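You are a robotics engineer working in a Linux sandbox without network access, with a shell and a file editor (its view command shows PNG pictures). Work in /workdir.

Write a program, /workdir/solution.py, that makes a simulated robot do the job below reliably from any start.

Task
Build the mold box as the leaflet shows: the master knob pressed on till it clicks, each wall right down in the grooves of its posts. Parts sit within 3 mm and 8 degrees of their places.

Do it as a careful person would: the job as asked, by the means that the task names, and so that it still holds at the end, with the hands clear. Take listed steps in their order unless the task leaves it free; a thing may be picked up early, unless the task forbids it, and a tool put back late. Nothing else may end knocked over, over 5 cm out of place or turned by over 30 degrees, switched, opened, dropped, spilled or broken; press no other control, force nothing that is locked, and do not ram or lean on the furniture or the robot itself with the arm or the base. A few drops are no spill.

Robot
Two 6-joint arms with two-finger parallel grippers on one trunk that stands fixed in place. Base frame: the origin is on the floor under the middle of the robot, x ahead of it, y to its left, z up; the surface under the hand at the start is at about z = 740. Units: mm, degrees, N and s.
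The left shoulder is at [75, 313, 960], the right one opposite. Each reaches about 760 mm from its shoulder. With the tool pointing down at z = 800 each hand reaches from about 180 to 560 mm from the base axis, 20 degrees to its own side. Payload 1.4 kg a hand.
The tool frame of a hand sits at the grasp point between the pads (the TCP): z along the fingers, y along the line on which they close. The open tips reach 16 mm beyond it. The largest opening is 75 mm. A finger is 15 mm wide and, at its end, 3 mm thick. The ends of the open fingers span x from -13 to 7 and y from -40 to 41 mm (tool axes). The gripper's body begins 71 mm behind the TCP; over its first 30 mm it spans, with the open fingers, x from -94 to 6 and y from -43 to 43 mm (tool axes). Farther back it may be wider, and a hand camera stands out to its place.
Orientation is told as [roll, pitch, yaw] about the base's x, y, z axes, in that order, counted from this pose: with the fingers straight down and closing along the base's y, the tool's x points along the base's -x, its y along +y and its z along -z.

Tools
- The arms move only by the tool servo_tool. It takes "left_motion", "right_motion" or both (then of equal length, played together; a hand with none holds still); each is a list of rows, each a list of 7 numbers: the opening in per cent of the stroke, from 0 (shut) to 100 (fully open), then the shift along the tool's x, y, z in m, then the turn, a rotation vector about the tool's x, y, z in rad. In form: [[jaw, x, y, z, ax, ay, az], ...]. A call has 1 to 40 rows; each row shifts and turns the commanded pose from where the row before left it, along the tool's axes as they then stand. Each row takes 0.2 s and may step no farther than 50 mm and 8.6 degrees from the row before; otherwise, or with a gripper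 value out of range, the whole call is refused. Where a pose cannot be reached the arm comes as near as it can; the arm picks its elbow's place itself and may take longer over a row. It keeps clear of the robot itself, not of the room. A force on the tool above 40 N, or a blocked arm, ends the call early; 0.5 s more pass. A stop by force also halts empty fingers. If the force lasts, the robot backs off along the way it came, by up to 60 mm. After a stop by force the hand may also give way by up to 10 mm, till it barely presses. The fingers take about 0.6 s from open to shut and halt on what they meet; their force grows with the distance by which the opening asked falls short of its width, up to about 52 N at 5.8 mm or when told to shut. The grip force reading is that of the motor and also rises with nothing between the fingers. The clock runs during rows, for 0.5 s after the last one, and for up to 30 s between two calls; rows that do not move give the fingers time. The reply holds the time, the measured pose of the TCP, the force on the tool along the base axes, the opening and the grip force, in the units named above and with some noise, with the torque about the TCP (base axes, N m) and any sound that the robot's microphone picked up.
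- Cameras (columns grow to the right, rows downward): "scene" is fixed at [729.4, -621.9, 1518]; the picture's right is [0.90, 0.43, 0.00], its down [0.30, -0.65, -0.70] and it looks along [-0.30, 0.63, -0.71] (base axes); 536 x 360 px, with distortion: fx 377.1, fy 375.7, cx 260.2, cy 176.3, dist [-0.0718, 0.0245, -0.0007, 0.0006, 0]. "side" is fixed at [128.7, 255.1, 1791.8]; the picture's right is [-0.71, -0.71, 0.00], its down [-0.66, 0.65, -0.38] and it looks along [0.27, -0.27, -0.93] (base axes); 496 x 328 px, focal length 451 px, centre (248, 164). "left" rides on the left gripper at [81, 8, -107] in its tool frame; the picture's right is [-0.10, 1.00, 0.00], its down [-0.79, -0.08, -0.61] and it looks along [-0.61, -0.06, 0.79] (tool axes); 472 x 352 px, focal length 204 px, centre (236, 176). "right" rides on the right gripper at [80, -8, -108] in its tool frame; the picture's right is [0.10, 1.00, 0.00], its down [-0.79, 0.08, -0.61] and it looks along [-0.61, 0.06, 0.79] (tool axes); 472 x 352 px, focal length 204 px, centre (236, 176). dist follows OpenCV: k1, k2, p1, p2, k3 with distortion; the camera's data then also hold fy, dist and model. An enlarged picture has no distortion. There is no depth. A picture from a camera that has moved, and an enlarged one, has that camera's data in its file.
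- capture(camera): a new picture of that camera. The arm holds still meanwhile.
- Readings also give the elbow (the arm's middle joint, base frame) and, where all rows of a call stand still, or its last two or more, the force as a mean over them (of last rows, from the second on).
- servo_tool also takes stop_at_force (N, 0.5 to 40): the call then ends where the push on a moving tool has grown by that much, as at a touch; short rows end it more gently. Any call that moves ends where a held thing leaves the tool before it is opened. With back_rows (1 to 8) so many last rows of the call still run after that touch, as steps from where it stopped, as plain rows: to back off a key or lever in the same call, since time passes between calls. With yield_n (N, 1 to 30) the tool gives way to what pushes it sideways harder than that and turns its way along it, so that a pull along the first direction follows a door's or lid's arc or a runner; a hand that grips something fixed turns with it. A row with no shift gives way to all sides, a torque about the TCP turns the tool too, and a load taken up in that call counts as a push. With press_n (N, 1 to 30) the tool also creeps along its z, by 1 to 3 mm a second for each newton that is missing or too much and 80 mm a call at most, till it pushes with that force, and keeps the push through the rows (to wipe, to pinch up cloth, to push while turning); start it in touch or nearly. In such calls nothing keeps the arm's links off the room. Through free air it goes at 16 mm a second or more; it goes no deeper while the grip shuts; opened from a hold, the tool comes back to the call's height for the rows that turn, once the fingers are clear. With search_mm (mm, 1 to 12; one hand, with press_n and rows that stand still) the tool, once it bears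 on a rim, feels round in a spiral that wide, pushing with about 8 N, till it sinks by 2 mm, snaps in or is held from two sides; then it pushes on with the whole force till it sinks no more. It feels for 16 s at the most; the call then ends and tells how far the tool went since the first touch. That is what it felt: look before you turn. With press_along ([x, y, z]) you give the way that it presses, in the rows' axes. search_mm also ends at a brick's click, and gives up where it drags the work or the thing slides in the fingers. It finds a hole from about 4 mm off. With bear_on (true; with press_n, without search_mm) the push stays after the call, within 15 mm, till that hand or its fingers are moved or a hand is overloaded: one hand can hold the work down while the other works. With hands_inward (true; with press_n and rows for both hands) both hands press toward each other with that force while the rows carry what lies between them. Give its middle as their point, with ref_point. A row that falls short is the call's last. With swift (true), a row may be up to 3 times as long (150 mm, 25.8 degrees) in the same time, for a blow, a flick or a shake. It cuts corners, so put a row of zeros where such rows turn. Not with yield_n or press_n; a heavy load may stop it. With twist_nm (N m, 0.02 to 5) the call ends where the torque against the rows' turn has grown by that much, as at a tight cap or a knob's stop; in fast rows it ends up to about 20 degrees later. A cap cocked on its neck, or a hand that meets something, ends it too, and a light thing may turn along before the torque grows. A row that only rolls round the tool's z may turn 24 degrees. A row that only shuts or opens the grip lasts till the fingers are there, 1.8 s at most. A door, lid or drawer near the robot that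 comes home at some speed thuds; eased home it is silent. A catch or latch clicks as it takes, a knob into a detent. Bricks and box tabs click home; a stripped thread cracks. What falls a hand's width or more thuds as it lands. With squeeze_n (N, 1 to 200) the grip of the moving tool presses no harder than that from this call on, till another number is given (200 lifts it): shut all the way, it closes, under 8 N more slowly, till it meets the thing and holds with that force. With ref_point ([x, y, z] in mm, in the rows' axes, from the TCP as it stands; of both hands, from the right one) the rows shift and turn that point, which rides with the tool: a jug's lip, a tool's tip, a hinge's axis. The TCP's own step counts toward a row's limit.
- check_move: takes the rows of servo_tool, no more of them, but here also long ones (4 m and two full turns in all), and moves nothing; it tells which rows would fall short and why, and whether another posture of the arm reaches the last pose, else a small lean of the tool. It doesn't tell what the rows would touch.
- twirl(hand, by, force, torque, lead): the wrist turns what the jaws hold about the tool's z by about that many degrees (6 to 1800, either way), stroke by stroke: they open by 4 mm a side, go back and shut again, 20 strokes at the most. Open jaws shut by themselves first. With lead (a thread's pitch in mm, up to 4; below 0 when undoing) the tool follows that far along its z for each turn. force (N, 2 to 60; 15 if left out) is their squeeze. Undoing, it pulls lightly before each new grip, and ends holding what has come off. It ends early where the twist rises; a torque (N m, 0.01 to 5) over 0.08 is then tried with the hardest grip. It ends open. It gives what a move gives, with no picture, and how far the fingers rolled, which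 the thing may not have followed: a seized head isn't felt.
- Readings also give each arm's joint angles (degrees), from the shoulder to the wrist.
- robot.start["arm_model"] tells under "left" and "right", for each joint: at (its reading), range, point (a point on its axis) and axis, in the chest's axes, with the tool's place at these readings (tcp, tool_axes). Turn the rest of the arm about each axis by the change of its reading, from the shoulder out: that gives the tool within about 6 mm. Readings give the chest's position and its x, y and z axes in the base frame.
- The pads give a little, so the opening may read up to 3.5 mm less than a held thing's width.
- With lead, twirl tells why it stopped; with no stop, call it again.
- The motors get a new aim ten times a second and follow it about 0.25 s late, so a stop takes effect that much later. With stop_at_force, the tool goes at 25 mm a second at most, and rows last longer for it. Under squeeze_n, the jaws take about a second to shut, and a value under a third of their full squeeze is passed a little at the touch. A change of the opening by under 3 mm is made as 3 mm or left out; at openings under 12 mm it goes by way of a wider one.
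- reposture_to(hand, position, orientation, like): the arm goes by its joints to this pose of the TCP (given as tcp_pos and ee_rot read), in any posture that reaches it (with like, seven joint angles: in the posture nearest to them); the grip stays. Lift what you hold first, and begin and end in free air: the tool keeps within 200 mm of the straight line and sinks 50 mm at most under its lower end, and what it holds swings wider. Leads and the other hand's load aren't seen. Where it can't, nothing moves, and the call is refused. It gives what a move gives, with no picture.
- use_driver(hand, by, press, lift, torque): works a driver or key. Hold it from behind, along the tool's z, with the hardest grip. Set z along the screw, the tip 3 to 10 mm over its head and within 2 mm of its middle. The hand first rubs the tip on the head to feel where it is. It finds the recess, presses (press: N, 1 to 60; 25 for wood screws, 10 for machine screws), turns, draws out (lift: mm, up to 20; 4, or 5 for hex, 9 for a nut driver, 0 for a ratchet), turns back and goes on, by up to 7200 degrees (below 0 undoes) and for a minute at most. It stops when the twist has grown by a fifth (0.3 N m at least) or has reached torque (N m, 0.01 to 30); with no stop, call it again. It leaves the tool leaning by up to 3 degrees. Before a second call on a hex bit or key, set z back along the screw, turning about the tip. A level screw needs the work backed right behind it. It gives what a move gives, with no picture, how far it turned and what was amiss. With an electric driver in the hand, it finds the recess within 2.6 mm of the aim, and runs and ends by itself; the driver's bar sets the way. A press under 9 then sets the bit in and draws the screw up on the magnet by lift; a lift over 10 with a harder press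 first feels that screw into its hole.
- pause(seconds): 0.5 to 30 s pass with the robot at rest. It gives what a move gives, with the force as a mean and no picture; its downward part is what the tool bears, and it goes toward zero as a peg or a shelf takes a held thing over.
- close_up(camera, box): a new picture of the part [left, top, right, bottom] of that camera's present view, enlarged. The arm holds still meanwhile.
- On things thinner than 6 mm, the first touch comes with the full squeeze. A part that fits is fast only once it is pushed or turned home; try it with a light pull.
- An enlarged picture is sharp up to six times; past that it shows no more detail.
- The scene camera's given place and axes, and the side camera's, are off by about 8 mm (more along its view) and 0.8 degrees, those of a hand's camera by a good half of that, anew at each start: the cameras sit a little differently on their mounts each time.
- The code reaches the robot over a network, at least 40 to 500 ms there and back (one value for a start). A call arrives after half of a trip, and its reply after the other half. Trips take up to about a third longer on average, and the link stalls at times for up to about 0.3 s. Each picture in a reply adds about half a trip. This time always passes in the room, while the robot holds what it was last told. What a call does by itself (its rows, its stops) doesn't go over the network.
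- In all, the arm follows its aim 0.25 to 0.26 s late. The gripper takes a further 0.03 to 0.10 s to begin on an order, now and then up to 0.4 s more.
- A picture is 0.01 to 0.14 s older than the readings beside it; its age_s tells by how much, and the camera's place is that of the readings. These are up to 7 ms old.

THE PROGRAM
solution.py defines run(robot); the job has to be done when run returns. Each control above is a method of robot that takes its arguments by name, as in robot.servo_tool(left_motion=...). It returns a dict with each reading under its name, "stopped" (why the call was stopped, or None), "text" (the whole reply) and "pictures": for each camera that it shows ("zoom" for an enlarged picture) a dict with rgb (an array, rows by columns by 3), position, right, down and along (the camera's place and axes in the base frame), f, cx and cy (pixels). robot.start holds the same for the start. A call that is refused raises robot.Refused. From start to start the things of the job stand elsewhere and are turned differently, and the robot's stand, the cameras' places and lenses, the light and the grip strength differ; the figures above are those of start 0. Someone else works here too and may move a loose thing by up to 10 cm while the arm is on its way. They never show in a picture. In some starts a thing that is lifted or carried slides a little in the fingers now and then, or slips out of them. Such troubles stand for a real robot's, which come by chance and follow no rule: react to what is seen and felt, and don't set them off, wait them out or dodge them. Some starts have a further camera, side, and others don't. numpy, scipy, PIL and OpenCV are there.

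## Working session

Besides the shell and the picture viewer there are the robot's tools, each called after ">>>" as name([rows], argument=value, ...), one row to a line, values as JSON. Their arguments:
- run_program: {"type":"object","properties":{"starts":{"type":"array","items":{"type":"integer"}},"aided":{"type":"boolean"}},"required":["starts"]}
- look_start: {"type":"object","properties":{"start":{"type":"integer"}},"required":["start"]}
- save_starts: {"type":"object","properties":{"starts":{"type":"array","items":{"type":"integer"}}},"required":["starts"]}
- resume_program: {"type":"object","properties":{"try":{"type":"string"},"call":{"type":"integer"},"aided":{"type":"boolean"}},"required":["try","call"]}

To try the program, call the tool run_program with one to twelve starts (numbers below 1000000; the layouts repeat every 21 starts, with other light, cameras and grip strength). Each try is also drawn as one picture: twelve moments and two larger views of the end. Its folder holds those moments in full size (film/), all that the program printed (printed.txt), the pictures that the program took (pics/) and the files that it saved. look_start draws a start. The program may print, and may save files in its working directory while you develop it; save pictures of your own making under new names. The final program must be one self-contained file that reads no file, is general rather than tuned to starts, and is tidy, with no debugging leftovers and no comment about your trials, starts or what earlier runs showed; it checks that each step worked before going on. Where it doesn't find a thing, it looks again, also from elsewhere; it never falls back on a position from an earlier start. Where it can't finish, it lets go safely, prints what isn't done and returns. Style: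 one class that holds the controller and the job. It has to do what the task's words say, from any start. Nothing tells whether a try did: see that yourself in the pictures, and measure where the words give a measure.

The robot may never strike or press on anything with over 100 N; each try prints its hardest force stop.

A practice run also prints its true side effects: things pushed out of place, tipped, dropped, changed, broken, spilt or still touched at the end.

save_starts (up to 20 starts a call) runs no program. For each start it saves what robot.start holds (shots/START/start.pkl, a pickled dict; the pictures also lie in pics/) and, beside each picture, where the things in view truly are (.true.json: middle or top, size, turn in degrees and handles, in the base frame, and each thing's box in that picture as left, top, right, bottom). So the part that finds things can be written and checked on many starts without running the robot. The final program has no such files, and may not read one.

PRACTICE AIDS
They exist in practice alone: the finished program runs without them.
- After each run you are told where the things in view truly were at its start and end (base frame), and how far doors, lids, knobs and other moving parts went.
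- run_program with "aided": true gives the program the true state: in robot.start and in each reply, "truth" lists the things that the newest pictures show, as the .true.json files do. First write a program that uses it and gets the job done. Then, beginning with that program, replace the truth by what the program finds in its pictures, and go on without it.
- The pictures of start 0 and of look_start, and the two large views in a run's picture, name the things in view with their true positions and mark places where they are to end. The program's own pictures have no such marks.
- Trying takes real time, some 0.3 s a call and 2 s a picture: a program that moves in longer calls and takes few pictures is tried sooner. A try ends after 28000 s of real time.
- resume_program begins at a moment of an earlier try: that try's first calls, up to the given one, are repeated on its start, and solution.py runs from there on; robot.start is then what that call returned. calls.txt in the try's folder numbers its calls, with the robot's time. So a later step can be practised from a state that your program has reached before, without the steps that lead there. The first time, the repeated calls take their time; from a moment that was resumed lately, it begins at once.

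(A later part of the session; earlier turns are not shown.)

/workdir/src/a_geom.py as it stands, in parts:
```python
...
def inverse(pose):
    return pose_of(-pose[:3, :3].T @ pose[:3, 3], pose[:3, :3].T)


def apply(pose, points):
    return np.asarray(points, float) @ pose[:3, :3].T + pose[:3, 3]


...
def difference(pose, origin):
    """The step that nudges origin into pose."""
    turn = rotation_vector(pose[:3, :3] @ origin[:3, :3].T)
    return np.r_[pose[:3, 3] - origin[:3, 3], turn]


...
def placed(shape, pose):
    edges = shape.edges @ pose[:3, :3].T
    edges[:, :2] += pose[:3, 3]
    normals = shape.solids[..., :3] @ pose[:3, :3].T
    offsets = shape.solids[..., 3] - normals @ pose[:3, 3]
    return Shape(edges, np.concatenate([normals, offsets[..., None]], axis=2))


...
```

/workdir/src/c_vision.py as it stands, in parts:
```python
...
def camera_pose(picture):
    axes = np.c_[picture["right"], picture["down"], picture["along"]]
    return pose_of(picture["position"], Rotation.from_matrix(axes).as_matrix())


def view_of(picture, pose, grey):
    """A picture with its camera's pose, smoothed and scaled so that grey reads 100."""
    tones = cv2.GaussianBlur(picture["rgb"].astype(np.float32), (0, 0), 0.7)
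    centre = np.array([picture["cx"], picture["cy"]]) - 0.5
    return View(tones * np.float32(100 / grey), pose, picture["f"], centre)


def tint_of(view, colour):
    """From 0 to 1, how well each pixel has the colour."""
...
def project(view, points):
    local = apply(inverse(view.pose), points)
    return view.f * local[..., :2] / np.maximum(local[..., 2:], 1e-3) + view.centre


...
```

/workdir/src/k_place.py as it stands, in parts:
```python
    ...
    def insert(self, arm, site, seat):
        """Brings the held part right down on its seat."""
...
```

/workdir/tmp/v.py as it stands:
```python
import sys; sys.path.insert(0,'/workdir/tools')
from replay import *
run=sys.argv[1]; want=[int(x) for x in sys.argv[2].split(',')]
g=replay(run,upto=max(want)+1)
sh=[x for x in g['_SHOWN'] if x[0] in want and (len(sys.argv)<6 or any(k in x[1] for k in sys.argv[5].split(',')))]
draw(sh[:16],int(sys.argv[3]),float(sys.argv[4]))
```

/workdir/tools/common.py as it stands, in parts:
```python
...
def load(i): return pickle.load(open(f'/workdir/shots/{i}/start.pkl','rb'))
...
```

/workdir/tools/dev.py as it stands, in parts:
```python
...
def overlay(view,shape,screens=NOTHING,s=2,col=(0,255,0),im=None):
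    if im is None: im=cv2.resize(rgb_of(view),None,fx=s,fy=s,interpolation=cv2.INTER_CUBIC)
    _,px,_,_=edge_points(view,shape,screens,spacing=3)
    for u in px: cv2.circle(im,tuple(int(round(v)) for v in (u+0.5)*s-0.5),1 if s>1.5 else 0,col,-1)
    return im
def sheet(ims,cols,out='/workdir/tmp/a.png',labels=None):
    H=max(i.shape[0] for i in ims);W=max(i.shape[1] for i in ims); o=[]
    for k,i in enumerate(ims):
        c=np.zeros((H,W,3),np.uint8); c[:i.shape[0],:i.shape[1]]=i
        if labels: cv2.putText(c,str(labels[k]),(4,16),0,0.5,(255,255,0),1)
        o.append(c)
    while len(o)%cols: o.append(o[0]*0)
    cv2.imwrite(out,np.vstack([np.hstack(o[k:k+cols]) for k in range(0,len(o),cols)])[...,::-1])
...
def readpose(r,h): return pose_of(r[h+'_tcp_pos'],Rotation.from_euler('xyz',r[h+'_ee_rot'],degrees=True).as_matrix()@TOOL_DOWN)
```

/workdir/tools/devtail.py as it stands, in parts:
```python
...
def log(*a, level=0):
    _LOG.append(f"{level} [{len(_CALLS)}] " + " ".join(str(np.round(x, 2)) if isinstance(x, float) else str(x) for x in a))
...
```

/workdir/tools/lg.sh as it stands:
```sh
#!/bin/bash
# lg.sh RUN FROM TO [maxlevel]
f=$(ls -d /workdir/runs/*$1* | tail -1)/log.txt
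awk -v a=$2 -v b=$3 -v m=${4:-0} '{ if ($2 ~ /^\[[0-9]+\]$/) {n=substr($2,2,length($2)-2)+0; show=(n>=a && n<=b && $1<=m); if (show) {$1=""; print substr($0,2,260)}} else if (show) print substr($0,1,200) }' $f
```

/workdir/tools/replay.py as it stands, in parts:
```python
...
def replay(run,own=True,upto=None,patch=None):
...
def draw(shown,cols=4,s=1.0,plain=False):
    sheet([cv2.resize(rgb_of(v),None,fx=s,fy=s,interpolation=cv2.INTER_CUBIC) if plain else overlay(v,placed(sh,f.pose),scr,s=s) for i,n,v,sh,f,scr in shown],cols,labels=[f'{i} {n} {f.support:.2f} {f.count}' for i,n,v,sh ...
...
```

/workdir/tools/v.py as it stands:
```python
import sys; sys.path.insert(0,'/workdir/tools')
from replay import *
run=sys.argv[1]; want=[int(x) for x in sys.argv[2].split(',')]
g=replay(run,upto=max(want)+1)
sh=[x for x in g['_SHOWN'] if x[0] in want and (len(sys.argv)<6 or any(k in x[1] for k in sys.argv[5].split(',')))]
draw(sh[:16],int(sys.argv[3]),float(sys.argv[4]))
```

>>> run_program(starts=[4,5,6,7,8,9,10,11,12,14,15,16])

```text
start 4: the program ran to its end; ended at 849 s after 497 calls; force stops 0; side effects: none; picture: runs/027_start4/film.png
truly, at the start (base frame, mm): corner post middle [503.0, -234.0, 765.0], turned 145.0 degrees; corner post middle [514.0, -182.0, 765.0], turned 119.0 degrees; corner post middle [404.0, -369.0, 765.0], turned -14.0 degrees; corner post middle [552.0, -335.0, 765.0], turned -27.0 degrees; long mold wall middle [438.0, 235.0, 769.0], turned -101.0 degrees; short mold wall middle [481.0, 226.0, 769.0], turned -101.0 degrees; long mold wall middle [524.0, 217.0, 769.0], turned -101.0 degrees; short mold wall middle [567.0, 209.0, 769.0], turned -101.0 degrees; master knob middle [679.0, -114.0, 755.0],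 turned -79.0 degrees; wall holder middle [502.0, 222.0, 748.0], turned -101.0 degrees
truly, at the end (base frame, mm): corner post middle [559.0, 52.0, 777.0], turned 180.0 degrees; corner post middle [479.0, 52.0, 777.0], turned -89.0 degrees; corner post middle [559.0, -52.0, 777.0], turned 87.0 degrees; corner post middle [479.0, -52.0, 777.0], turned 2.0 degrees; long mold wall middle [559.0, 0.0, 777.0], turned 90.0 degrees; short mold wall middle [519.0, -51.0, 777.0], turned 0.0 degrees; long mold wall middle [479.0, 0.0, 777.0], turned -90.0 degrees; short mold wall middle [519.0, 53.0, 777.0], turned 180.0 degrees; master knob middle [519.0, 0.0, 767.0], turned -149.0 degrees; wall holder middle [503.0, 222.0, 748.0], turned -101.0 degrees
setbacks [] True

start 5: the program ran to its end; ended at 408 s after 187 calls; force stops 0; side effects: none; picture: runs/027_start5/film.png
truly, at the start (base frame, mm): corner post middle [423.0, -43.0, 765.0], turned -31.0 degrees; corner post middle [615.0, -154.0, 765.0], turned 42.0 degrees; corner post middle [538.0, -174.0, 765.0], turned -105.0 degrees; corner post middle [526.0, -253.0, 765.0], turned -58.0 degrees; long mold wall middle [378.0, 243.0, 769.0], turned -117.0 degrees; short mold wall middle [417.0, 223.0, 769.0], turned -117.0 degrees; long mold wall middle [457.0, 203.0, 769.0], turned -117.0 degrees; short mold wall middle [496.0, 183.0, 769.0], turned -117.0 degrees; master knob middle [677.0, -100.0, 755.0], turned 162.0 degrees; wall holder middle [437.0, 213.0, 748.0], turned -117.0 degrees
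truly, at the end (base frame, mm): corner post middle [423.0, -43.0, 765.0], turned -31.0 degrees; corner post middle [615.0, -154.0, 765.0], turned 42.0 degrees; corner post middle [538.0, -174.0, 765.0], turned -105.0 degrees; corner post middle [526.0, -253.0, 765.0], turned -58.0 degrees; long mold wall middle [378.0, 243.0, 769.0], turned -117.0 degrees; short mold wall middle [417.0, 223.0, 769.0], turned -117.0 degrees; long mold wall middle [457.0, 203.0, 769.0], turned -117.0 degrees; short mold wall middle [496.0, 183.0, 769.0], turned -117.0 degrees; master knob middle [519.0, 0.0, 767.0], turned -146.0 degrees; wall holder middle [437.0, 213.0, 748.0], turned -117.0 degrees
setbacks [1, 1, 1, 1] False

start 6: the program ran to its end; ended at 824 s after 483 calls; force stops 0; side effects: none; picture: runs/027_start6/film.png
truly, at the start (base frame, mm): corner post middle [625.0, -100.0, 765.0], turned -57.0 degrees; corner post middle [494.0, -180.0, 765.0], turned -39.0 degrees; corner post middle [396.0, -274.0, 765.0], turned 88.0 degrees; corner post middle [535.0, -291.0, 765.0], turned -44.0 degrees; long mold wall middle [426.0, 347.0, 769.0], turned -77.0 degrees; short mold wall middle [469.0, 357.0, 769.0], turned -77.0 degrees; long mold wall middle [512.0, 367.0, 769.0], turned -77.0 degrees; short mold wall middle [555.0, 377.0, 769.0], turned -77.0 degrees; master knob middle [513.0, -60.0, 755.0], turned 108.0 degrees; wall holder middle [491.0, 362.0, 748.0], turned -77.0 degrees
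truly, at the end (base frame, mm): corner post middle [479.0, 48.0, 777.0], turned 0.0 degrees; corner post middle [479.0, 152.0, 777.0], turned -90.0 degrees; corner post middle [559.0, 48.0, 777.0], turned 91.0 degrees; corner post middle [559.0, 152.0, 777.0], turned -179.0 degrees; long mold wall middle [426.0, 347.0, 769.0], turned -77.0 degrees; short mold wall middle [469.0, 357.0, 769.0], turned -77.0 degrees; long mold wall middle [512.0, 367.0, 769.0], turned -77.0 degrees; short mold wall middle [555.0, 377.0, 769.0], turned -77.0 degrees; master knob middle [519.0, 100.0, 767.0], turned 64.0 degrees; wall holder middle [491.0, 362.0, 748.0], turned -77.0 degrees
setbacks [5, 5, 5, 5] False

start 7: the program ran to its end; ended at 604 s after 373 calls; force stops 0; side effects: none; picture: runs/027_start7/film.png
truly, at the start (base frame, mm): corner post middle [480.0, -86.0, 765.0], turned 37.0 degrees; corner post middle [567.0, -44.0, 765.0], turned 129.0 degrees; corner post middle [370.0, -186.0, 765.0], turned -167.0 degrees; corner post middle [725.0, -150.0, 765.0], turned 24.0 degrees; long mold wall middle [460.0, 278.0, 769.0], turned -58.0 degrees; short mold wall middle [497.0, 301.0, 769.0], turned -58.0 degrees; long mold wall middle [535.0, 324.0, 769.0], turned -58.0 degrees; short mold wall middle [572.0, 347.0, 769.0], turned -58.0 degrees; master knob middle [624.0, -89.0, 755.0], turned -83.0 degrees; wall holder middle [516.0, 313.0, 748.0], turned -58.0 degrees
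truly, at the end (base frame, mm): corner post middle [559.0, 48.0, 777.0], turned 87.0 degrees; corner post middle [559.0, 152.0, 777.0], turned 178.0 degrees; corner post middle [479.0, 152.0, 777.0], turned -89.0 degrees; corner post middle [479.0, 48.0, 777.0], turned 1.0 degrees; long mold wall middle [479.0, 100.0, 777.0], turned -90.0 degrees; short mold wall middle [519.0, 49.0, 777.0], turned 0.0 degrees; long mold wall middle [559.0, 100.0, 777.0], turned -90.0 degrees; short mold wall middle [519.0, 152.0, 777.0], turned 0.0 degrees; master knob middle [519.0, 100.0, 767.0], turned -73.0 degrees; wall holder middle [516.0, 313.0, 748.0], turned -58.0 degrees
setbacks [] True

start 8: the program ran to its end; ended at 911 s after 472 calls; force stops 0; side effects: none; picture: runs/027_start8/film.png
truly, at the start (base frame, mm): corner post middle [361.0, -93.0, 765.0], turned 61.0 degrees; corner post middle [519.0, -148.0, 765.0], turned 131.0 degrees; corner post middle [662.0, -129.0, 765.0], turned 125.0 degrees; corner post middle [460.0, -333.0, 765.0], turned 156.0 degrees; long mold wall middle [422.0, 372.0, 769.0], turned -107.0 degrees; short mold wall middle [464.0, 359.0, 769.0], turned -107.0 degrees; long mold wall middle [506.0, 346.0, 769.0], turned -107.0 degrees; short mold wall middle [548.0, 334.0, 769.0], turned -107.0 degrees; master knob middle [580.0, -136.0, 755.0], turned -41.0 degrees; wall holder middle [485.0, 353.0, 748.0], turned -107.0 degrees
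truly, at the end (base frame, mm): corner post middle [479.0, 48.0, 777.0], turned 0.0 degrees; corner post middle [559.0, 152.0, 777.0], turned -179.0 degrees; corner post middle [559.0, 48.0, 777.0], turned 91.0 degrees; corner post middle [479.0, 152.0, 777.0], turned -89.0 degrees; long mold wall middle [422.0, 372.0, 769.0], turned -107.0 degrees; short mold wall middle [464.0, 359.0, 769.0], turned -107.0 degrees; long mold wall middle [506.0, 346.0, 769.0], turned -107.0 degrees; short mold wall middle [548.0, 334.0, 769.0], turned -107.0 degrees; master knob middle [519.0, 100.0, 767.0], turned 31.0 degrees; wall holder middle [485.0, 353.0, 748.0], turned -107.0 degrees
setbacks [0, 5, 5, 5, 5] False

start 9: the program ran to its end; ended at 768 s after 416 calls; force stops 0; side effects: none; picture: runs/027_start9/film.png
truly, at the start (base frame, mm): corner post middle [410.0, -165.0, 765.0], turned -77.0 degrees; corner post middle [457.0, -306.0, 765.0], turned -144.0 degrees; corner post middle [484.0, -260.0, 765.0], turned -148.0 degrees; corner post middle [570.0, -293.0, 765.0], turned 77.0 degrees; long mold wall middle [400.0, 263.0, 769.0], turned -125.0 degrees; short mold wall middle [436.0, 238.0, 769.0], turned -125.0 degrees; long mold wall middle [472.0, 213.0, 769.0], turned -125.0 degrees; short mold wall middle [508.0, 188.0, 769.0], turned -125.0 degrees; master knob middle [670.0, 9.0, 755.0], turned 88.0 degrees; wall holder middle [454.0, 226.0, 748.0], turned -125.0 degrees
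truly, at the end (base frame, mm): corner post middle [479.0, -52.0, 777.0], turned 3.0 degrees; corner post middle [479.0, 52.0, 777.0], turned -90.0 degrees; corner post middle [559.0, 52.0, 777.0], turned 178.0 degrees; corner post middle [559.0, -52.0, 777.0], turned 90.0 degrees; long mold wall middle [479.0, 1.0, 777.0], turned 90.0 degrees; short mold wall middle [519.0, 53.0, 777.0], turned -180.0 degrees; long mold wall middle [559.0, 1.0, 777.0], turned -90.0 degrees; short mold wall middle [520.0, -52.0, 777.0], turned 180.0 degrees; master knob middle [519.0, 0.0, 767.0], turned 84.0 degrees; wall holder middle [451.0, 227.0, 748.0], turned -125.0 degrees
setbacks [0, 0, 0] True

start 10: the program ran to its end; ended at 672 s after 380 calls; force stops 0; side effects: none; picture: runs/027_start10/film.png
truly, at the start (base frame, mm): corner post middle [425.0, -145.0, 765.0], turned -117.0 degrees; corner post middle [529.0, -229.0, 765.0], turned 13.0 degrees; corner post middle [629.0, -152.0, 765.0], turned -155.0 degrees; corner post middle [631.0, -304.0, 765.0], turned -117.0 degrees; long mold wall middle [430.0, 366.0, 769.0], turned -126.0 degrees; short mold wall middle [466.0, 340.0, 769.0], turned -126.0 degrees; long mold wall middle [502.0, 315.0, 769.0], turned -126.0 degrees; short mold wall middle [538.0, 289.0, 769.0], turned -126.0 degrees; master knob middle [539.0, -117.0, 755.0], turned -79.0 degrees; wall holder middle [484.0, 327.0, 748.0], turned -126.0 degrees
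truly, at the end (base frame, mm): corner post middle [559.0, 102.0, 777.0], turned 178.0 degrees; corner post middle [559.0, -2.0, 777.0], turned 87.0 degrees; corner post middle [479.0, 102.0, 777.0], turned -89.0 degrees; corner post middle [479.0, -2.0, 777.0], turned 1.0 degrees; long mold wall middle [479.0, 51.0, 777.0], turned 90.0 degrees; short mold wall middle [518.0, -1.0, 777.0], turned -180.0 degrees; long mold wall middle [559.0, 51.0, 777.0], turned 90.0 degrees; short mold wall middle [519.0, 103.0, 777.0], turned -180.0 degrees; master knob middle [519.0, 50.0, 767.0], turned -44.0 degrees; wall holder middle [483.0, 328.0, 748.0], turned -126.0 degrees
setbacks [] True

start 11: the program ran to its end; ended at 616 s after 361 calls; force stops 0; side effects: none; picture: runs/027_start11/film.png
truly, at the start (base frame, mm): corner post middle [442.0, -180.0, 765.0], turned -39.0 degrees; corner post middle [534.0, -251.0, 765.0], turned -80.0 degrees; corner post middle [699.0, -298.0, 765.0], turned 40.0 degrees; corner post middle [541.0, -495.0, 765.0], turned 79.0 degrees; long mold wall middle [411.0, 213.0, 769.0], turned -120.0 degrees; short mold wall middle [449.0, 191.0, 769.0], turned -120.0 degrees; long mold wall middle [487.0, 169.0, 769.0], turned -120.0 degrees; short mold wall middle [525.0, 146.0, 769.0], turned -120.0 degrees; master knob middle [645.0, -184.0, 755.0], turned -27.0 degrees; wall holder middle [468.0, 180.0, 748.0], turned -120.0 degrees
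truly, at the end (base frame, mm): corner post middle [559.0, -102.0, 777.0], turned 87.0 degrees; corner post middle [479.0, 2.0, 777.0], turned -90.0 degrees; corner post middle [479.0, -102.0, 777.0], turned 1.0 degrees; corner post middle [559.0, 2.0, 777.0], turned 178.0 degrees; long mold wall middle [559.0, -50.0, 777.0], turned -89.0 degrees; short mold wall middle [519.0, -101.0, 777.0], turned -180.0 degrees; long mold wall middle [479.0, -49.0, 777.0], turned 90.0 degrees; short mold wall middle [518.0, 3.0, 777.0], turned -180.0 degrees; master knob middle [519.0, -50.0, 767.0], turned -27.0 degrees; wall holder middle [464.0, 182.0, 748.0], turned -120.0 degrees
setbacks [] True

start 12: the program ran to its end; ended at 868 s after 581 calls; force stops 0; side effects: none; picture: runs/027_start12/film.png
truly, at the start (base frame, mm): corner post middle [338.0, -67.0, 765.0], turned 95.0 degrees; corner post middle [554.0, -114.0, 765.0], turned -156.0 degrees; corner post middle [548.0, -322.0, 765.0], turned -179.0 degrees; corner post middle [456.0, -365.0, 765.0], turned 34.0 degrees; long mold wall middle [420.0, 212.0, 769.0], turned -65.0 degrees; short mold wall middle [460.0, 231.0, 769.0], turned -65.0 degrees; long mold wall middle [500.0, 249.0, 769.0], turned -65.0 degrees; short mold wall middle [540.0, 268.0, 769.0], turned -65.0 degrees; master knob middle [569.0, -60.0, 755.0], turned -81.0 degrees; wall holder middle [480.0, 240.0, 748.0], turned -65.0 degrees
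truly, at the end (base frame, mm): corner post middle [559.0, 102.0, 777.0], turned -180.0 degrees; corner post middle [479.0, 102.0, 777.0], turned -89.0 degrees; corner post middle [479.0, -2.0, 777.0], turned 0.0 degrees; corner post middle [559.0, -2.0, 777.0], turned 90.0 degrees; long mold wall middle [420.0, 212.0, 769.0], turned -65.0 degrees; short mold wall middle [460.0, 231.0, 769.0], turned -65.0 degrees; long mold wall middle [500.0, 249.0, 769.0], turned -65.0 degrees; short mold wall middle [540.0, 268.0, 769.0], turned -65.0 degrees; master knob middle [519.0, 50.0, 767.0], turned -42.0 degrees; wall holder middle [480.0, 240.0, 748.0], turned -65.0 degrees
setbacks [0, 5, 5, 5, 5] False

start 14: the program ran to its end; ended at 738 s after 373 calls; force stops 0; side effects: none; picture: runs/027_start14/film.png
truly, at the start (base frame, mm): corner post middle [407.0, 29.0, 765.0], turned 140.0 degrees; corner post middle [424.0, -72.0, 765.0], turned -52.0 degrees; corner post middle [586.0, -310.0, 765.0], turned -147.0 degrees; corner post middle [500.0, -298.0, 765.0], turned -18.0 degrees; long mold wall middle [366.0, 217.0, 769.0], turned -90.0 degrees; short mold wall middle [410.0, 217.0, 769.0], turned -90.0 degrees; long mold wall middle [454.0, 216.0, 769.0], turned -90.0 degrees; short mold wall middle [498.0, 216.0, 769.0], turned -90.0 degrees; master knob middle [604.0, -154.0, 755.0], turned 157.0 degrees; wall holder middle [432.0, 216.0, 748.0], turned -90.0 degrees
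truly, at the end (base frame, mm): corner post middle [559.0, 102.0, 777.0], turned 178.0 degrees; corner post middle [479.0, 102.0, 777.0], turned -90.0 degrees; corner post middle [479.0, -2.0, 777.0], turned 3.0 degrees; corner post middle [559.0, -2.0, 777.0], turned 90.0 degrees; long mold wall middle [559.0, 50.0, 777.0], turned -90.0 degrees; short mold wall middle [520.0, -1.0, 777.0], turned 0.0 degrees; long mold wall middle [479.0, 51.0, 777.0], turned -90.0 degrees; short mold wall middle [519.0, 103.0, 777.0], turned 0.0 degrees; master knob middle [519.0, 50.0, 767.0], turned -178.0 degrees; wall holder middle [429.0, 216.0, 748.0], turned -90.0 degrees
setbacks [] True

start 15: the program ran to its end; ended at 753 s after 457 calls; force stops 0; side effects: none; picture: runs/027_start15/film.png
truly, at the start (base frame, mm): corner post middle [477.0, -108.0, 765.0], turned -155.0 degrees; corner post middle [421.0, -110.0, 765.0], turned -139.0 degrees; corner post middle [629.0, -193.0, 765.0], turned 13.0 degrees; corner post middle [489.0, -217.0, 765.0], turned 164.0 degrees; long mold wall middle [431.0, 210.0, 769.0], turned -84.0 degrees; short mold wall middle [475.0, 214.0, 769.0], turned -84.0 degrees; long mold wall middle [519.0, 219.0, 769.0], turned -84.0 degrees; short mold wall middle [562.0, 224.0, 769.0], turned -84.0 degrees; master knob middle [548.0, -121.0, 755.0], turned 166.0 degrees; wall holder middle [497.0, 217.0, 748.0], turned -84.0 degrees
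truly, at the end (base frame, mm): corner post middle [559.0, 102.0, 777.0], turned 180.0 degrees; corner post middle [479.0, 102.0, 777.0], turned -90.0 degrees; corner post middle [479.0, -2.0, 777.0], turned 0.0 degrees; corner post middle [559.0, -2.0, 777.0], turned 90.0 degrees; long mold wall middle [431.0, 210.0, 769.0], turned -84.0 degrees; short mold wall middle [475.0, 214.0, 769.0], turned -84.0 degrees; long mold wall middle [519.0, 219.0, 769.0], turned -84.0 degrees; short mold wall middle [562.0, 224.0, 769.0], turned -84.0 degrees; master knob middle [519.0, 50.0, 767.0], turned 152.0 degrees; wall holder middle [497.0, 217.0, 748.0], turned -84.0 degrees
setbacks [5, 5, 5, 5] False

start 16: the program ran to its end; ended at 1139 s after 725 calls; force stops 0; side effects: none; picture: runs/027_start16/film.png
truly, at the start (base frame, mm): corner post middle [392.0, 96.0, 765.0], turned 3.0 degrees; corner post middle [541.0, -134.0, 765.0], turned 33.0 degrees; corner post middle [423.0, -257.0, 765.0], turned 14.0 degrees; corner post middle [419.0, -334.0, 765.0], turned -139.0 degrees; long mold wall middle [389.0, 317.0, 769.0], turned -57.0 degrees; short mold wall middle [426.0, 341.0, 769.0], turned -57.0 degrees; long mold wall middle [463.0, 365.0, 769.0], turned -57.0 degrees; short mold wall middle [499.0, 389.0, 769.0], turned -57.0 degrees; master knob middle [657.0, -34.0, 755.0], turned 164.0 degrees; wall holder middle [444.0, 353.0, 748.0], turned -57.0 degrees
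truly, at the end (base frame, mm): corner post middle [559.0, 48.0, 777.0], turned 90.0 degrees; corner post middle [482.0, -176.0, 751.0], turned -154.0 degrees; corner post middle [559.0, 152.0, 777.0], turned -179.0 degrees; corner post middle [479.0, 48.0, 777.0], turned 0.0 degrees; long mold wall middle [389.0, 317.0, 769.0], turned -57.0 degrees; short mold wall middle [426.0, 341.0, 769.0], turned -57.0 degrees; long mold wall middle [463.0, 365.0, 769.0], turned -57.0 degrees; short mold wall middle [499.0, 389.0, 769.0], turned -57.0 degrees; master knob middle [519.0, 100.0, 767.0], turned 179.0 degrees; wall holder middle [444.0, 353.0, 748.0], turned -57.0 degrees
setbacks [0, 0, 0, 4, 4, 4, 4] False
```

```bash
cd /workdir && cat > tools/sm.sh <<'E'
#!/bin/bash
# sm.sh RUN starts... : setbacks etc.
r=$1; shift
for s in "$@"; do echo "== $s"; grep -E "SETBACK|LOST|REFUSED|gone|blocked|Error|holder ways|found holder|remark" runs/${r}_start$s/log.txt | grep -v "heard: snap" | cut -c3-${W:-150} | head -${N:-14}; done
E
chmod +x tools/sm.sh; tools/sm.sh 027 5 6 8 9 12 15 16
```

```text
== 5
[23] found holder [423.78 211.21 740.74] 64.15 0.89
[24] holder ways [(19, [0.58, 0.56, 0.54, 0.65]), (94, [0.97, 1.0, 0.86, 0.75])]
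[86] blocked [ 4.1   3.74 12.27]
[108] blocked [ 0.65  0.2  11.61]
[148] SETBACK the post is not where it was
[162] SETBACK the post is not where it was
[174] SETBACK the post is not where it was
[186] SETBACK the post is not where it was
== 6
[65] found holder [509.39 371.81 741.02] 102.91 0.72
[66] holder ways [(-147, [0.02, 0.07, 0.02, 0.07]), (-149, [0.05, 0.07, 0.05, 0.01])]
[404] SETBACK no long wall is to be seen
[430] SETBACK no long wall is to be seen
[456] SETBACK no long wall is to be seen
[482] SETBACK no long wall is to be seen
== 8
[21] found holder [513.2  359.05 730.73] 73.68 0.8
[22] holder ways [(-130, [0.0, 0.03, 0.03, 0.03]), (-132, [0.02, 0.03, 0.04, 0.0])]
[74] SETBACK the knob is not where it was
[393] SETBACK no long wall is to be seen
[419] SETBACK no long wall is to be seen
[445] SETBACK no long wall is to be seen
[471] SETBACK no long wall is to be seen
== 9
[73] found holder [451.87 219.34 738.73] 54.67 0.87
[74] holder ways [(17, [0.55, 0.63, 0.56, 0.52]), (110, [0.99, 0.94, 0.94, 0.88])]
[78] SETBACK the left hand met something
[86] SETBACK the knob has been moved
[89] SETBACK the knob has been moved
== 12
[72] gone post [ 548.14 -100.7   740.  ] 0.13002618
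[76] gone knob [558.09 -51.6  740.  ] 0.2219749
[81] gone post [ 550.62 -311.02  740.  ] 0.12861523
[90] SETBACK the knob is not where it was
[470] SETBACK no long wall is to be seen
[507] SETBACK no long wall is to be seen
[543] SETBACK no long wall is to be seen
[580] SETBACK no long wall is to be seen
== 15
[143] found holder [474.93 220.46 739.14] 97.26 0.84
[144] holder ways [(-102, [0.17, 0.05, 0.15, 0.08]), (-102, [0.13, 0.06, 0.07, 0.24])]
[378] SETBACK no long wall is to be seen
[404] SETBACK no long wall is to be seen
[430] SETBACK no long wall is to be seen
[456] SETBACK no long wall is to be seen
== 16
[78] SETBACK the right hand met something
[83] gone post [ 560.73 -125.62  740.  ] 0.0
[130] SETBACK the knob is not where it was
[184] SETBACK the right hand met something
[584] found holder [445.31 366.99 739.39] 125.02 0.86
[585] holder ways [(-30, [0.3, 0.35, 0.32, 0.56]), (40, [0.77, 0.61, 0.61, 0.67])]
[611] SETBACK no post is to be seen
[649] SETBACK no post is to be seen
[687] SETBACK no post is to be seen
[724] SETBACK no post is to be seen
```

```bash
cd /workdir && cat > tmp/v2.py <<'E'
import sys; sys.path.insert(0,'/workdir/tools')
from replay import *
out=[]
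for a in sys.argv[3:]:
    run,calls,*flt=a.split(':'); want=[int(x) for x in calls.split(',')]
    g=replay(run,upto=max(want)+1)
    out+=[(f'{run[9:]}/{x[0]}',)+x[1:] for x in g['_SHOWN'] if x[0] in want and (not flt or x[1].startswith(flt[0]))]
draw(out[:20],int(sys.argv[1]),float(sys.argv[2]))
E
cp tmp/v2.py tools/v.py; python3 tools/v.py 4 0.7 027_start6:65 027_start8:21,74 027_start15:143 027_start5:148,162 027_start12:90 027_start16:130 >/dev/null; tools/lg.sh 027_start9 74 92 | cut -c1-140;  tools/lg.sh 027_start16 70 84 1 | cut -c1-140
```

```text
[74] holder ways [(17, [0.55, 0.63, 0.56, 0.52]), (110, [0.99, 0.94, 0.94, 0.88])]
[74] plan knob 3.61 left 397
[77] part knob 10 [ 8.58 -8.56 0.62 0. 0. -0.76]
[78] SETBACK the left hand met something
[79] checkpoint 79
[79] plan knob 4.63 left 398
[81] part knob 10 [ 0.75 0.96 0.13 0. 0. -0.45]
[86] part knob 3 [ 1.39 -1.44 -1.1 0. 0. 13.41]
[86] SETBACK the knob has been moved
[87] checkpoint 87
[87] plan knob 5.41 left 378
[89] part knob 10 [ -1.51 1.35 -0.11 0. 0. -13.74]
[89] SETBACK the knob has been moved
[90] checkpoint 90
[90] plan knob 4.75 left 398
[92] part knob 10 [-0.19 -0.73 0.56 0. 0. 0.51]
[70] send right 16 [ 1.01 -0.76 -1.4 ] [4.0, 2.3, 1.5] None
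[73] send right 19 [ 0.52 1.18 -0.28] [2.3, -0.1, 1.4] None
[74] plan knob 3.98 right 17
[75] send right 21 [ 8.22 3.23 22.68] [1.9, 1.0, 2.2] None
[77] part knob 30 [ 7.64 16.66 -1.44 0. 0. 3.44]
[78] send right 10 [-3.13 -4.04 -6.22] [7.3, 4.2, -3.9] None
[78] come [-38.45 -19.02 -68.07 -4.67 8.87 0.13] [ 0.2 0.45 -0. -0.5 0.27 0.3 ]
[78] SETBACK the right hand met something
[79] send right 6 [21.66 7.74 21.56] [-5.6, -1.4, 3.4] None
[79] rise [-11.88 -6.4 25.78 -1.43 3.11 -0.19]
[79] checkpoint 79
[80] send right 27 [-6.17 4.45 -5.36] [-4.1, 3.5, -4.4] None
[81] send left 17 [-1.6 0.62 0.3 ] [-2.5, 1.4, -1.5] None
[83] gone post [ 560.73 -125.62 740. ] 0.0
```

View /workdir/tmp/a.png

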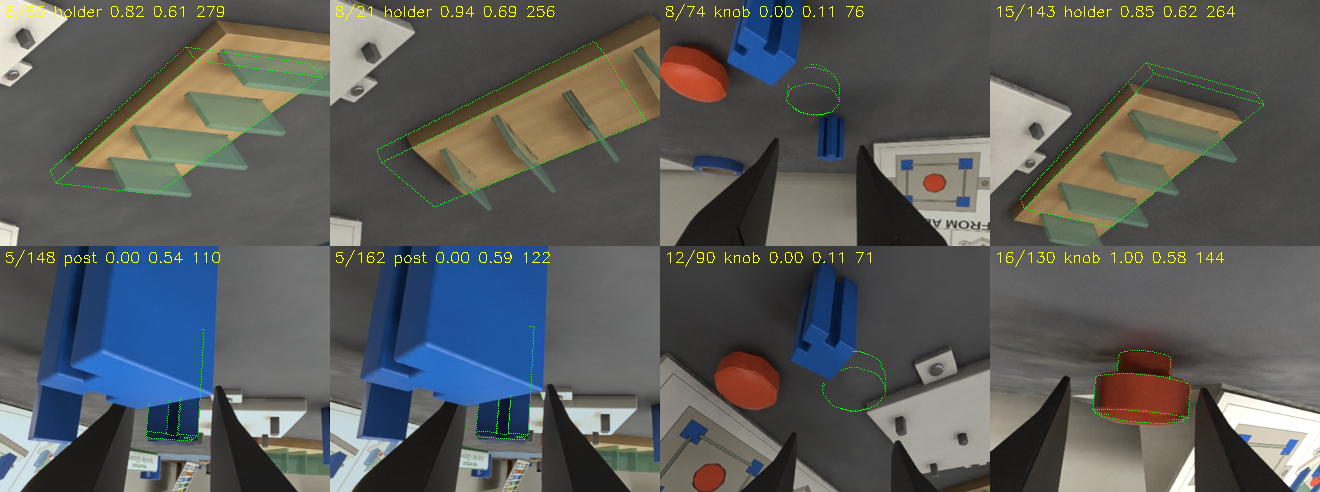

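```bash
cd /workdir && python3 - <<'E'
import re,glob,pickle,numpy as np
np.set_printoptions(precision=1,suppress=True,linewidth=200)
for d in sorted(glob.glob('runs/02[67]_*')):
    out=[];sup=[]
    for l in open(d+'/log.txt'):
        m=re.match(r'0 \[(\d+)\] both \[(.*?)\] \[.*?\] (\S+) (\d+)',l)
        if m:
            v=np.array(m[2].split(),float); sup.append(float(m[3]))
            if np.linalg.norm(v[:3])>4.5: out.append(f'{m[1]}:{v[[0,2,4]].round(0)}')
    print(d[5:],len(sup),np.percentile(sup,[0,20]).round(2).tolist(),' '.join(out)[:170])
for run,cs in (('027_start16',(75,78)),('027_start9',(75,78))):
    s,c=pickle.load(open(f'runs/{run}/calls.pkl','rb'))
    for i in cs:
        n,kw,r=c[i-1]; h=list(kw)[0][:-7]; print(run,i,n,h,r[h+'_joint angles'],r[h+'_tcp_pos'])
E
python3 - <<'E'
import sys; sys.path.insert(0,'/workdir/tools')
from replay import *
s,c=pickle.load(open('/workdir/runs/027_start12/calls.pkl','rb'))
idx=[i for i,x in enumerate(c) if x[0]=='capture' and x[1]['camera']=='left'][3:6]
g0=np.median([x for x in c if x[0]=='capture' and x[1]['camera']=='left'][0][2]['pictures']['left']['rgb'][:117,59:-59],axis=(0,1)); print(idx,g0)
ims=[]
for i in idx:
    p=c[i][2]['pictures']['left']; v=view_of(p,camera_pose(p),g0); ims+=[p['rgb'],np.dstack([(255*tint_of(v,k)).astype(np.uint8) for k in ('wood','green','blue')])]
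sheet(ims[0::2]+ims[1::2],3)
E
```

```text
026_start0 37 [0.77, 0.79] 
026_start1 71 [0.69, 0.76] 
026_start2 41 [0.69, 0.8] 348:[4. 3. 1.] 352:[-4. -3. -1.]
026_start3 39 [0.66, 0.81] 
027_start10 41 [0.7, 0.79] 
027_start11 39 [0.66, 0.76] 
027_start12 20 [0.64, 0.78] 
027_start14 37 [0.73, 0.8] 
027_start15 20 [0.69, 0.81] 
027_start16 18 [0.64, 0.72] 
027_start4 44 [0.64, 0.78] 
027_start5 13 [0.59, 0.62] 
027_start6 19 [0.74, 0.83] 
027_start7 37 [0.66, 0.77] 
027_start8 20 [0.63, 0.77] 
027_start9 39 [0.62, 0.76] 
027_start16 75 servo_tool right [24.5, 74.6, 0.0, 27.8, 35.1, 100.4, 11.2] [666.2, -47.7, 830.4]
027_start16 78 servo_tool right [25.8, 88.2, 0.0, 19.9, 42.2, 101.5, 12.1] [625.7, -53.7, 720.9]
027_start9 75 servo_tool right [-29.6, 3.9, 0.0, 99.8, 69.9, 88.3, -28.8] [294.3, -451.8, 980.2]
027_start9 78 servo_tool left [21.5, 85.5, 0.0, 19.1, 39.5, 69.8, -18.1] [638.3, 24.0, 762.3]
[45, 50, 53] [112. 101.  96.]
```

View /workdir/tmp/a.png

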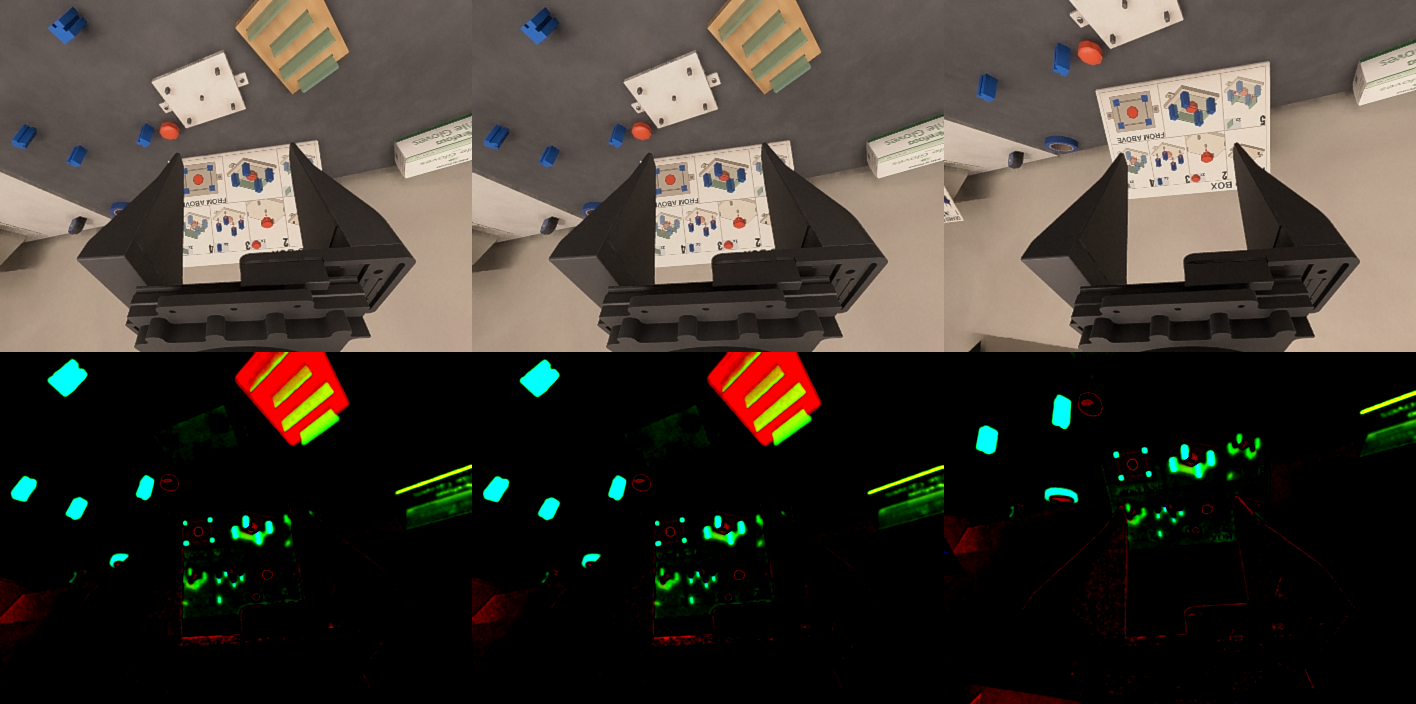

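```bash
cd /workdir && python3 - <<'E'
import sys; sys.path.insert(0,'/workdir/tools')
from replay import *
s,c=pickle.load(open('/workdir/runs/027_start16/calls.pkl','rb'))
print([ (x[0],list(x[2].keys())) for x in c[75:76]]); print(c[75][2]['text'][:300]); print(c[74][2]['text'][:900])
for run in ('027_start16','027_start9','027_start5','027_start4'):
    s,c=pickle.load(open(f'/workdir/runs/{run}/calls.pkl','rb'))
    mt={h:inverse(readpose(s,h))@camera_pose(s['pictures'][h]) for h in ('left','right')}
    last=s; o=[]
    for i,(n,kw,r) in enumerate(c):
        if n in('capture','close_up'):
            h=kw['camera']; p=list(r['pictures'].values())[0]
            if n=='capture' or 1:
                d=np.linalg.norm(p['position']-(readpose(last,h)@mt[h])[:3,3])
                o.append((round(d,1),i+1))
        elif not isinstance(r,str): last=r
    print(run,sorted(o)[::-1][:8],np.median([x[0] for x in o]))
E
tools/lg.sh 027_start5 66 132 | grep -v bear | cut -c1-130
```

```text
[('close_up', ['stopped', 'text', '2.77 times; it has an f, cx and cy of its own', 'pictures'])]
2.77 times; it has an f, cx and cy of its own
time: 108.9
left_tcp_pos: [284.6, 442.3, 978.3]
left_ee_rot: [-0.6, -4.0, -1.2]
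left_contact_force: [1.2, 0.5, 0.9]
left_ft_torque: [0.0, 0.02, -0.03]
left_gripper_width: 74.9
left_grasp_force: 0.0
left_joint angles: [-29.2, 3.9, 0.0, 100.3, 72.6, 87.5, -30.3]
left_elbow: [93.0, 319.0, 1223.0]
right_tcp_pos: [666.2, -47.7, 830.4]
right_ee_rot: [0.1, -43.5, 9.2]
right_contact_force: [1.9, 1.0, 2.2]
right_ft_torque: [0.02, -0.01, 0.02]
right_gripper_width: 59.0
right_grasp_force: 0.0
right_joint angles: [24.5, 74.6, 0.0, 27.8, 35.1, 100.4, 11.2]
right_elbow: [310.2, -186.3, 1030.1]
right joints allow a turn about the tool's z of: [100.0, -130.0]
chest position: [-0.0, -0.0, 960.1]
chest axes: [[1.0, 0.0, 0.0], [0.0, 1.0, 0.0], [0.0, 0.0, 1.0]]
027_start16 [(np.float64(5.3), 183), (np.float64(3.4), 182), (np.float64(3.3), 569), (np.float64(2.7), 77), (np.float64(2.5), 323), (np.float64(2.4), 461), (np.float64(2.3), 488), (np.float64(2.1), 479)] 0.5
027_start9 [(np.float64(1.8), 186), (np.float64(1.7), 190), (np.float64(1.6), 195), (np.float64(1.6), 181), (np.float64(1.6), 177), (np.float64(1.5), 339), (np.float64(1.5), 326), (np.float64(1.5), 322)] 0.7
027_start5 [(np.float64(2.4), 72), (np.float64(2.4), 68), (np.float64(2.2), 140), (np.float64(2.2), 129), (np.float64(2.2), 125), (np.float64(2.2), 116), (np.float64(2.2), 112), (np.float64(2.2), 64)] 0.5
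027_start4 [(np.float64(3.0), 433), (np.float64(2.6), 330), (np.float64(2.4), 240), (np.float64(2.3), 326), (np.float64(2.2), 339), (np.float64(2.2), 334), (np.float64(2.2), 245), (np.float64(2.2), 236)] 0.8
[68] both [-1.18 1.35 -1.66 -1.89 -5.27 0.5 ] [ 0.24 0.14 -0.1 ] 0.66 210 2
[68] over [-1.2 2.51 13.77 0.41 -5.02 0.02]
[72] both [ 1.54 -1.69 1.66 1.34 5.81 -0.31] [-1.45 1.05 -0.93] 0.7 208 2
[72] over [-0.34 -1.69 12.19 0.08 5.68 -0. ]
[86] both [-1.35 1.91 -1.95 -2.19 -5.62 -0.44] [ 0.46 -0.02 0.01] 0.65 215 2
[86] over [ 4.1 3.74 12.27 -0.28 -6.42 -0.02]
[86] blocked [ 4.1 3.74 12.27]
[90] both [ 0.36 -0.32 -0.34 0.32 0.25 0.11] [ 0.14 0.14 -0.1 ] 0.65 212 2
[90] over [ 3.99 4.21 27.43 -0.41 -6.23 -0.02]
[94] both [-0.48 0.33 0.65 -0.58 -0.23 -0.34] [ 0.47 -0.08 0.06] 0.61 217 2
[94] over [ 0.09 -0.03 15.46 -0.02 -0.52 -0. ]
[108] both [-0.02 -0.04 0.1 -0.17 0.15 -0.11] [ 0.43 -0.14 0.1 ] 0.65 209 2
[108] over [ 0.65 0.2 11.61 -0.27 -0.15 -0. ]
[108] blocked [ 0.65 0.2 11.61]
[112] both [-0.46 -0.52 1.56 0.56 1.39 -0.04] [-0.08 0.24 -0.18] 0.66 217 2
[112] over [ 5.1 -0.05 26.26 -0.81 1.28 0.01]
[116] both [ 1.4 -0.47 -0.11 0.87 3.47 -0.73] [-0.55 1.09 -0.95] 0.62 212 2
[116] over [-3.2 -0.56 12.01 0.37 3.75 -0.01]
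[120] both [-0.31 0.11 0.15 -0.1 -0.74 -0.01] [-0.44 1.05 -0.89] 0.62 216 2
[120] over [ 0.71 -0.39 13.96 -0.34 -0.74 -0. ]
[125] both [-1.06 0.81 -1.18 -1.01 -4.34 0.66] [ 0.37 0.14 -0.1 ] 0.59 214 2
[125] over [-0.31 0.38 5.01 -0.44 -4.26 -0.02]
[129] both [-0.22 -0.32 1.47 0.02 2.03 -1.32] [ 0.05 0.78 -0.61] 0.62 215 2
[129] over [ 0.54 -0.23 3.11 -0.22 2.05 0. ]
```

```bash
cd /workdir && python3 - <<'E'
import sys; sys.path.insert(0,'/workdir/tools')
from replay import *
s,c=pickle.load(open(f'/workdir/runs/027_start5/calls.pkl','rb'))
mt={h:inverse(readpose(s,h))@camera_pose(s['pictures'][h]) for h in ('left','right')}
last=s
for i,(n,kw,r) in enumerate(c):
    if n in('capture','close_up'):
        h=kw['camera']; p=list(r['pictures'].values())[0]
        if 50<i<76 or 108<i<120: print(i+1,n,h,difference(camera_pose(p)@inverse(mt[h]),readpose(last,h))*[1,1,1,57.3,57.3,57.3],p.get('age_s'))
    elif not isinstance(r,str):
        h=list(kw)[0][:-7]; o='left' if h=='right' else 'right'
        if 50<i<76 or 108<i<120: print(i+1,'servo',h,len(kw[h+'_motion']),r['time'],'   other:',difference(readpose(r,o),readpose(last,o))[:3])
        last=r
print(p.keys())
E
```

```text
52 servo right 7 77.9    other: [-0.1  0.  -0.1]
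53 servo right 7 79.9    other: [0. 0. 0.]
54 servo right 7 81.9    other: [-0.1  0.   0. ]
55 servo right 3 83.8    other: [ 0.  -0.1 -0.1]
56 servo right 6 85.6    other: [0. 0. 0.]
57 servo right 12 89.2    other: [-0.1  0.   0. ]
58 servo left 21 94.3    other: [-0.2  0.2  0.1]
59 close_up right [-0.05 -0.25 -0.1  -0.07  0.02  0.03] 0.031
60 close_up left [ 0.87 -2.08 -0.05  0.08 -0.12  0.08] 0.032
61 servo right 7 104.0    other: [-0.3 -0.3 -0.5]
62 servo right 7 106.0    other: [-0.1  0.   0. ]
63 close_up right [ 0.01  0.03 -0.04 -0.09 -0.01  0.04] 0.017
64 close_up left [ 0.95 -2.08  0.07 -0.03 -0.12  0.01] 0.018
65 servo right 8 116.2    other: [-0.5 -0.1 -0.5]
66 servo right 7 118.2    other: [0. 0. 0.]
67 close_up right [ 0.06 -0.15 -0.32 -0.1   0.01  0.02] 0.033
68 close_up left [ 1.32 -1.97  0.5   0.06 -0.14  0.03] 0.034
69 servo right 8 128.5    other: [-0.2 -0.2 -0.3]
70 servo right 7 130.5    other: [ 0.   0.  -0.1]
71 close_up right [-0.31 -0.39 -0.29 -0.13  0.01 -0.03] 0.018
72 close_up left [ 1.34 -1.87  0.62  0.06 -0.1   0.01] 0.019
73 servo right 8 140.5    other: [ 0.  -0.1 -0.1]
74 servo right 4 141.9    other: [-0.1  0.  -0.1]
75 servo right 12 144.9    other: [ 0.  -0.1  0. ]
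76 servo right 12 148.0    other: [ 0.   0.  -0.1]
110 servo right 4 244.2    other: [0. 0. 0.]
111 close_up right [ 0.04 -0.34 -0.42 -0.13  0.01 -0.01] 0.021
112 close_up left [ 1.23 -1.78  0.56 -0.   -0.09  0.03] 0.042
113 servo right 7 252.6    other: [0. 0. 0.]
114 servo right 7 254.6    other: [0. 0. 0.]
115 close_up right [-0.02 -0.61 -0.35 -0.07 -0.01 -0.02] 0.038
116 close_up left [ 1.21 -1.88  0.48 -0.01 -0.09  0.03] 0.029
117 servo right 7 263.1    other: [ 0.   0.  -0.1]
118 servo right 7 265.1    other: [ 0.  -0.1  0. ]
119 close_up right [ 0.16 -0.51 -0.4  -0.07 -0.04  0.02] 0.018
120 close_up left [ 1.2  -1.78  0.49 -0.01 -0.09  0.02] 0.019
dict_keys(['position', 'right', 'down', 'along', 'f', 'cx', 'cy', 'age_s', 'rgb'])
```

```bash
cd /workdir && cat > tmp/v3.py <<'E'
import sys; sys.path.insert(0,'/workdir/tools')
from replay import *
g=replay('027_start5',upto=73)
sh=[x for x in g['_SHOWN'] if x[0] in (68,72) and x[1]=='both']
ims=[]
for i,n,v,s_,f,scr in sh:
    c=project(v,apply(f.pose,[0,0,15])).astype(int); o=overlay(v,placed(s_,f.pose),scr,s=2.4); c=(c*2.4).astype(int)
    ims.append(o[max(c[1]-230,0):c[1]+230,max(c[0]-230,0):c[0]+230])
sheet([ims[0],ims[2],ims[1],ims[3]][:4],2)
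E
python3 tmp/v3.py
```

```text
replay ended at call 73 of 187
```

View /workdir/tmp/a.png

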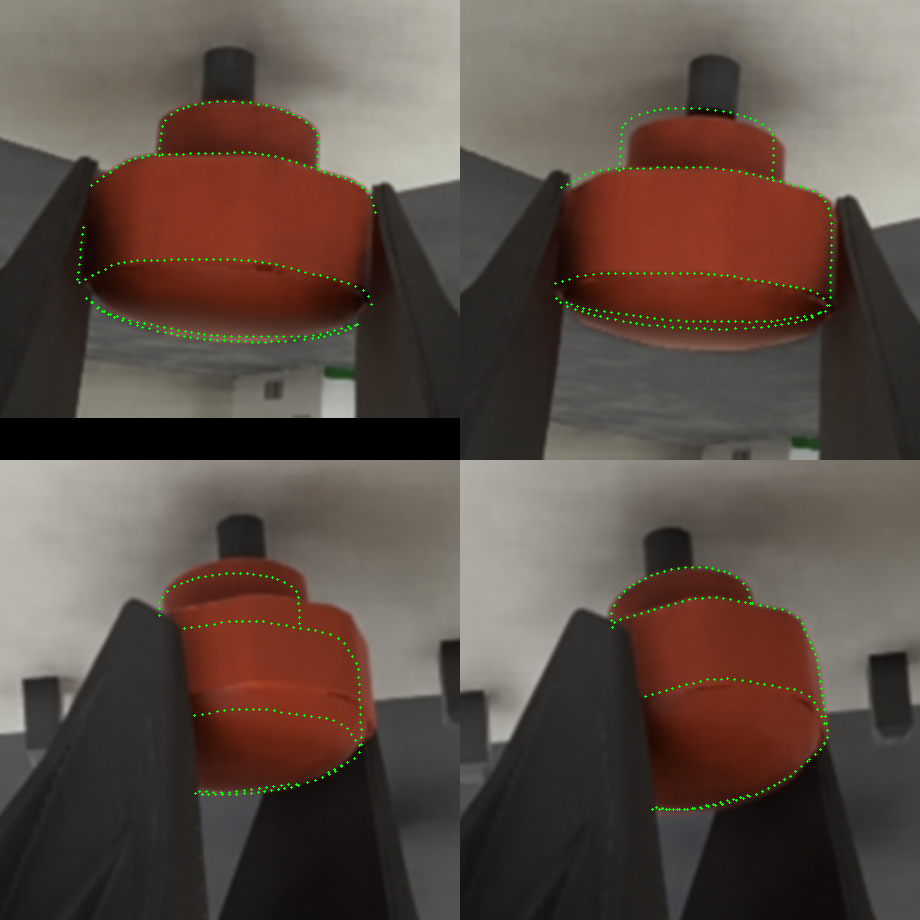

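```bash
cd /workdir && tools/lg.sh 027_start5 59 73 1 | grep site | cut -c1-120; python3 tools/v.py 2 1.3 027_start5:67,68:site >/dev/null
```

```text
[59] site right [-1.33 2.18 1.34 0.16 -0.05 0.19] 0.94 374
[60] site left [-1. -2.71 -0.93 0.06 -0.13 -0.33] 0.87 343
[63] site right [-1.17 2.41 0.73 0.24 -0.11 0.2 ] 0.87 454
[64] site left [-0.72 -2.4 -1.24 0.17 0.03 -0.22] 0.85 433
[67] site right [-1. 2.57 1.36 0.28 -0.16 0.14] 0.79 418
[68] site left [-1.08 -2.88 -1.14 0.12 -0.14 -0.23] 0.84 446
[71] site right [-1.1 2.39 1.14 0.21 0.06 0.23] 0.87 409
[72] site left [-0.78 -2.59 -1.14 0.11 -0.07 -0.19] 0.89 438
```

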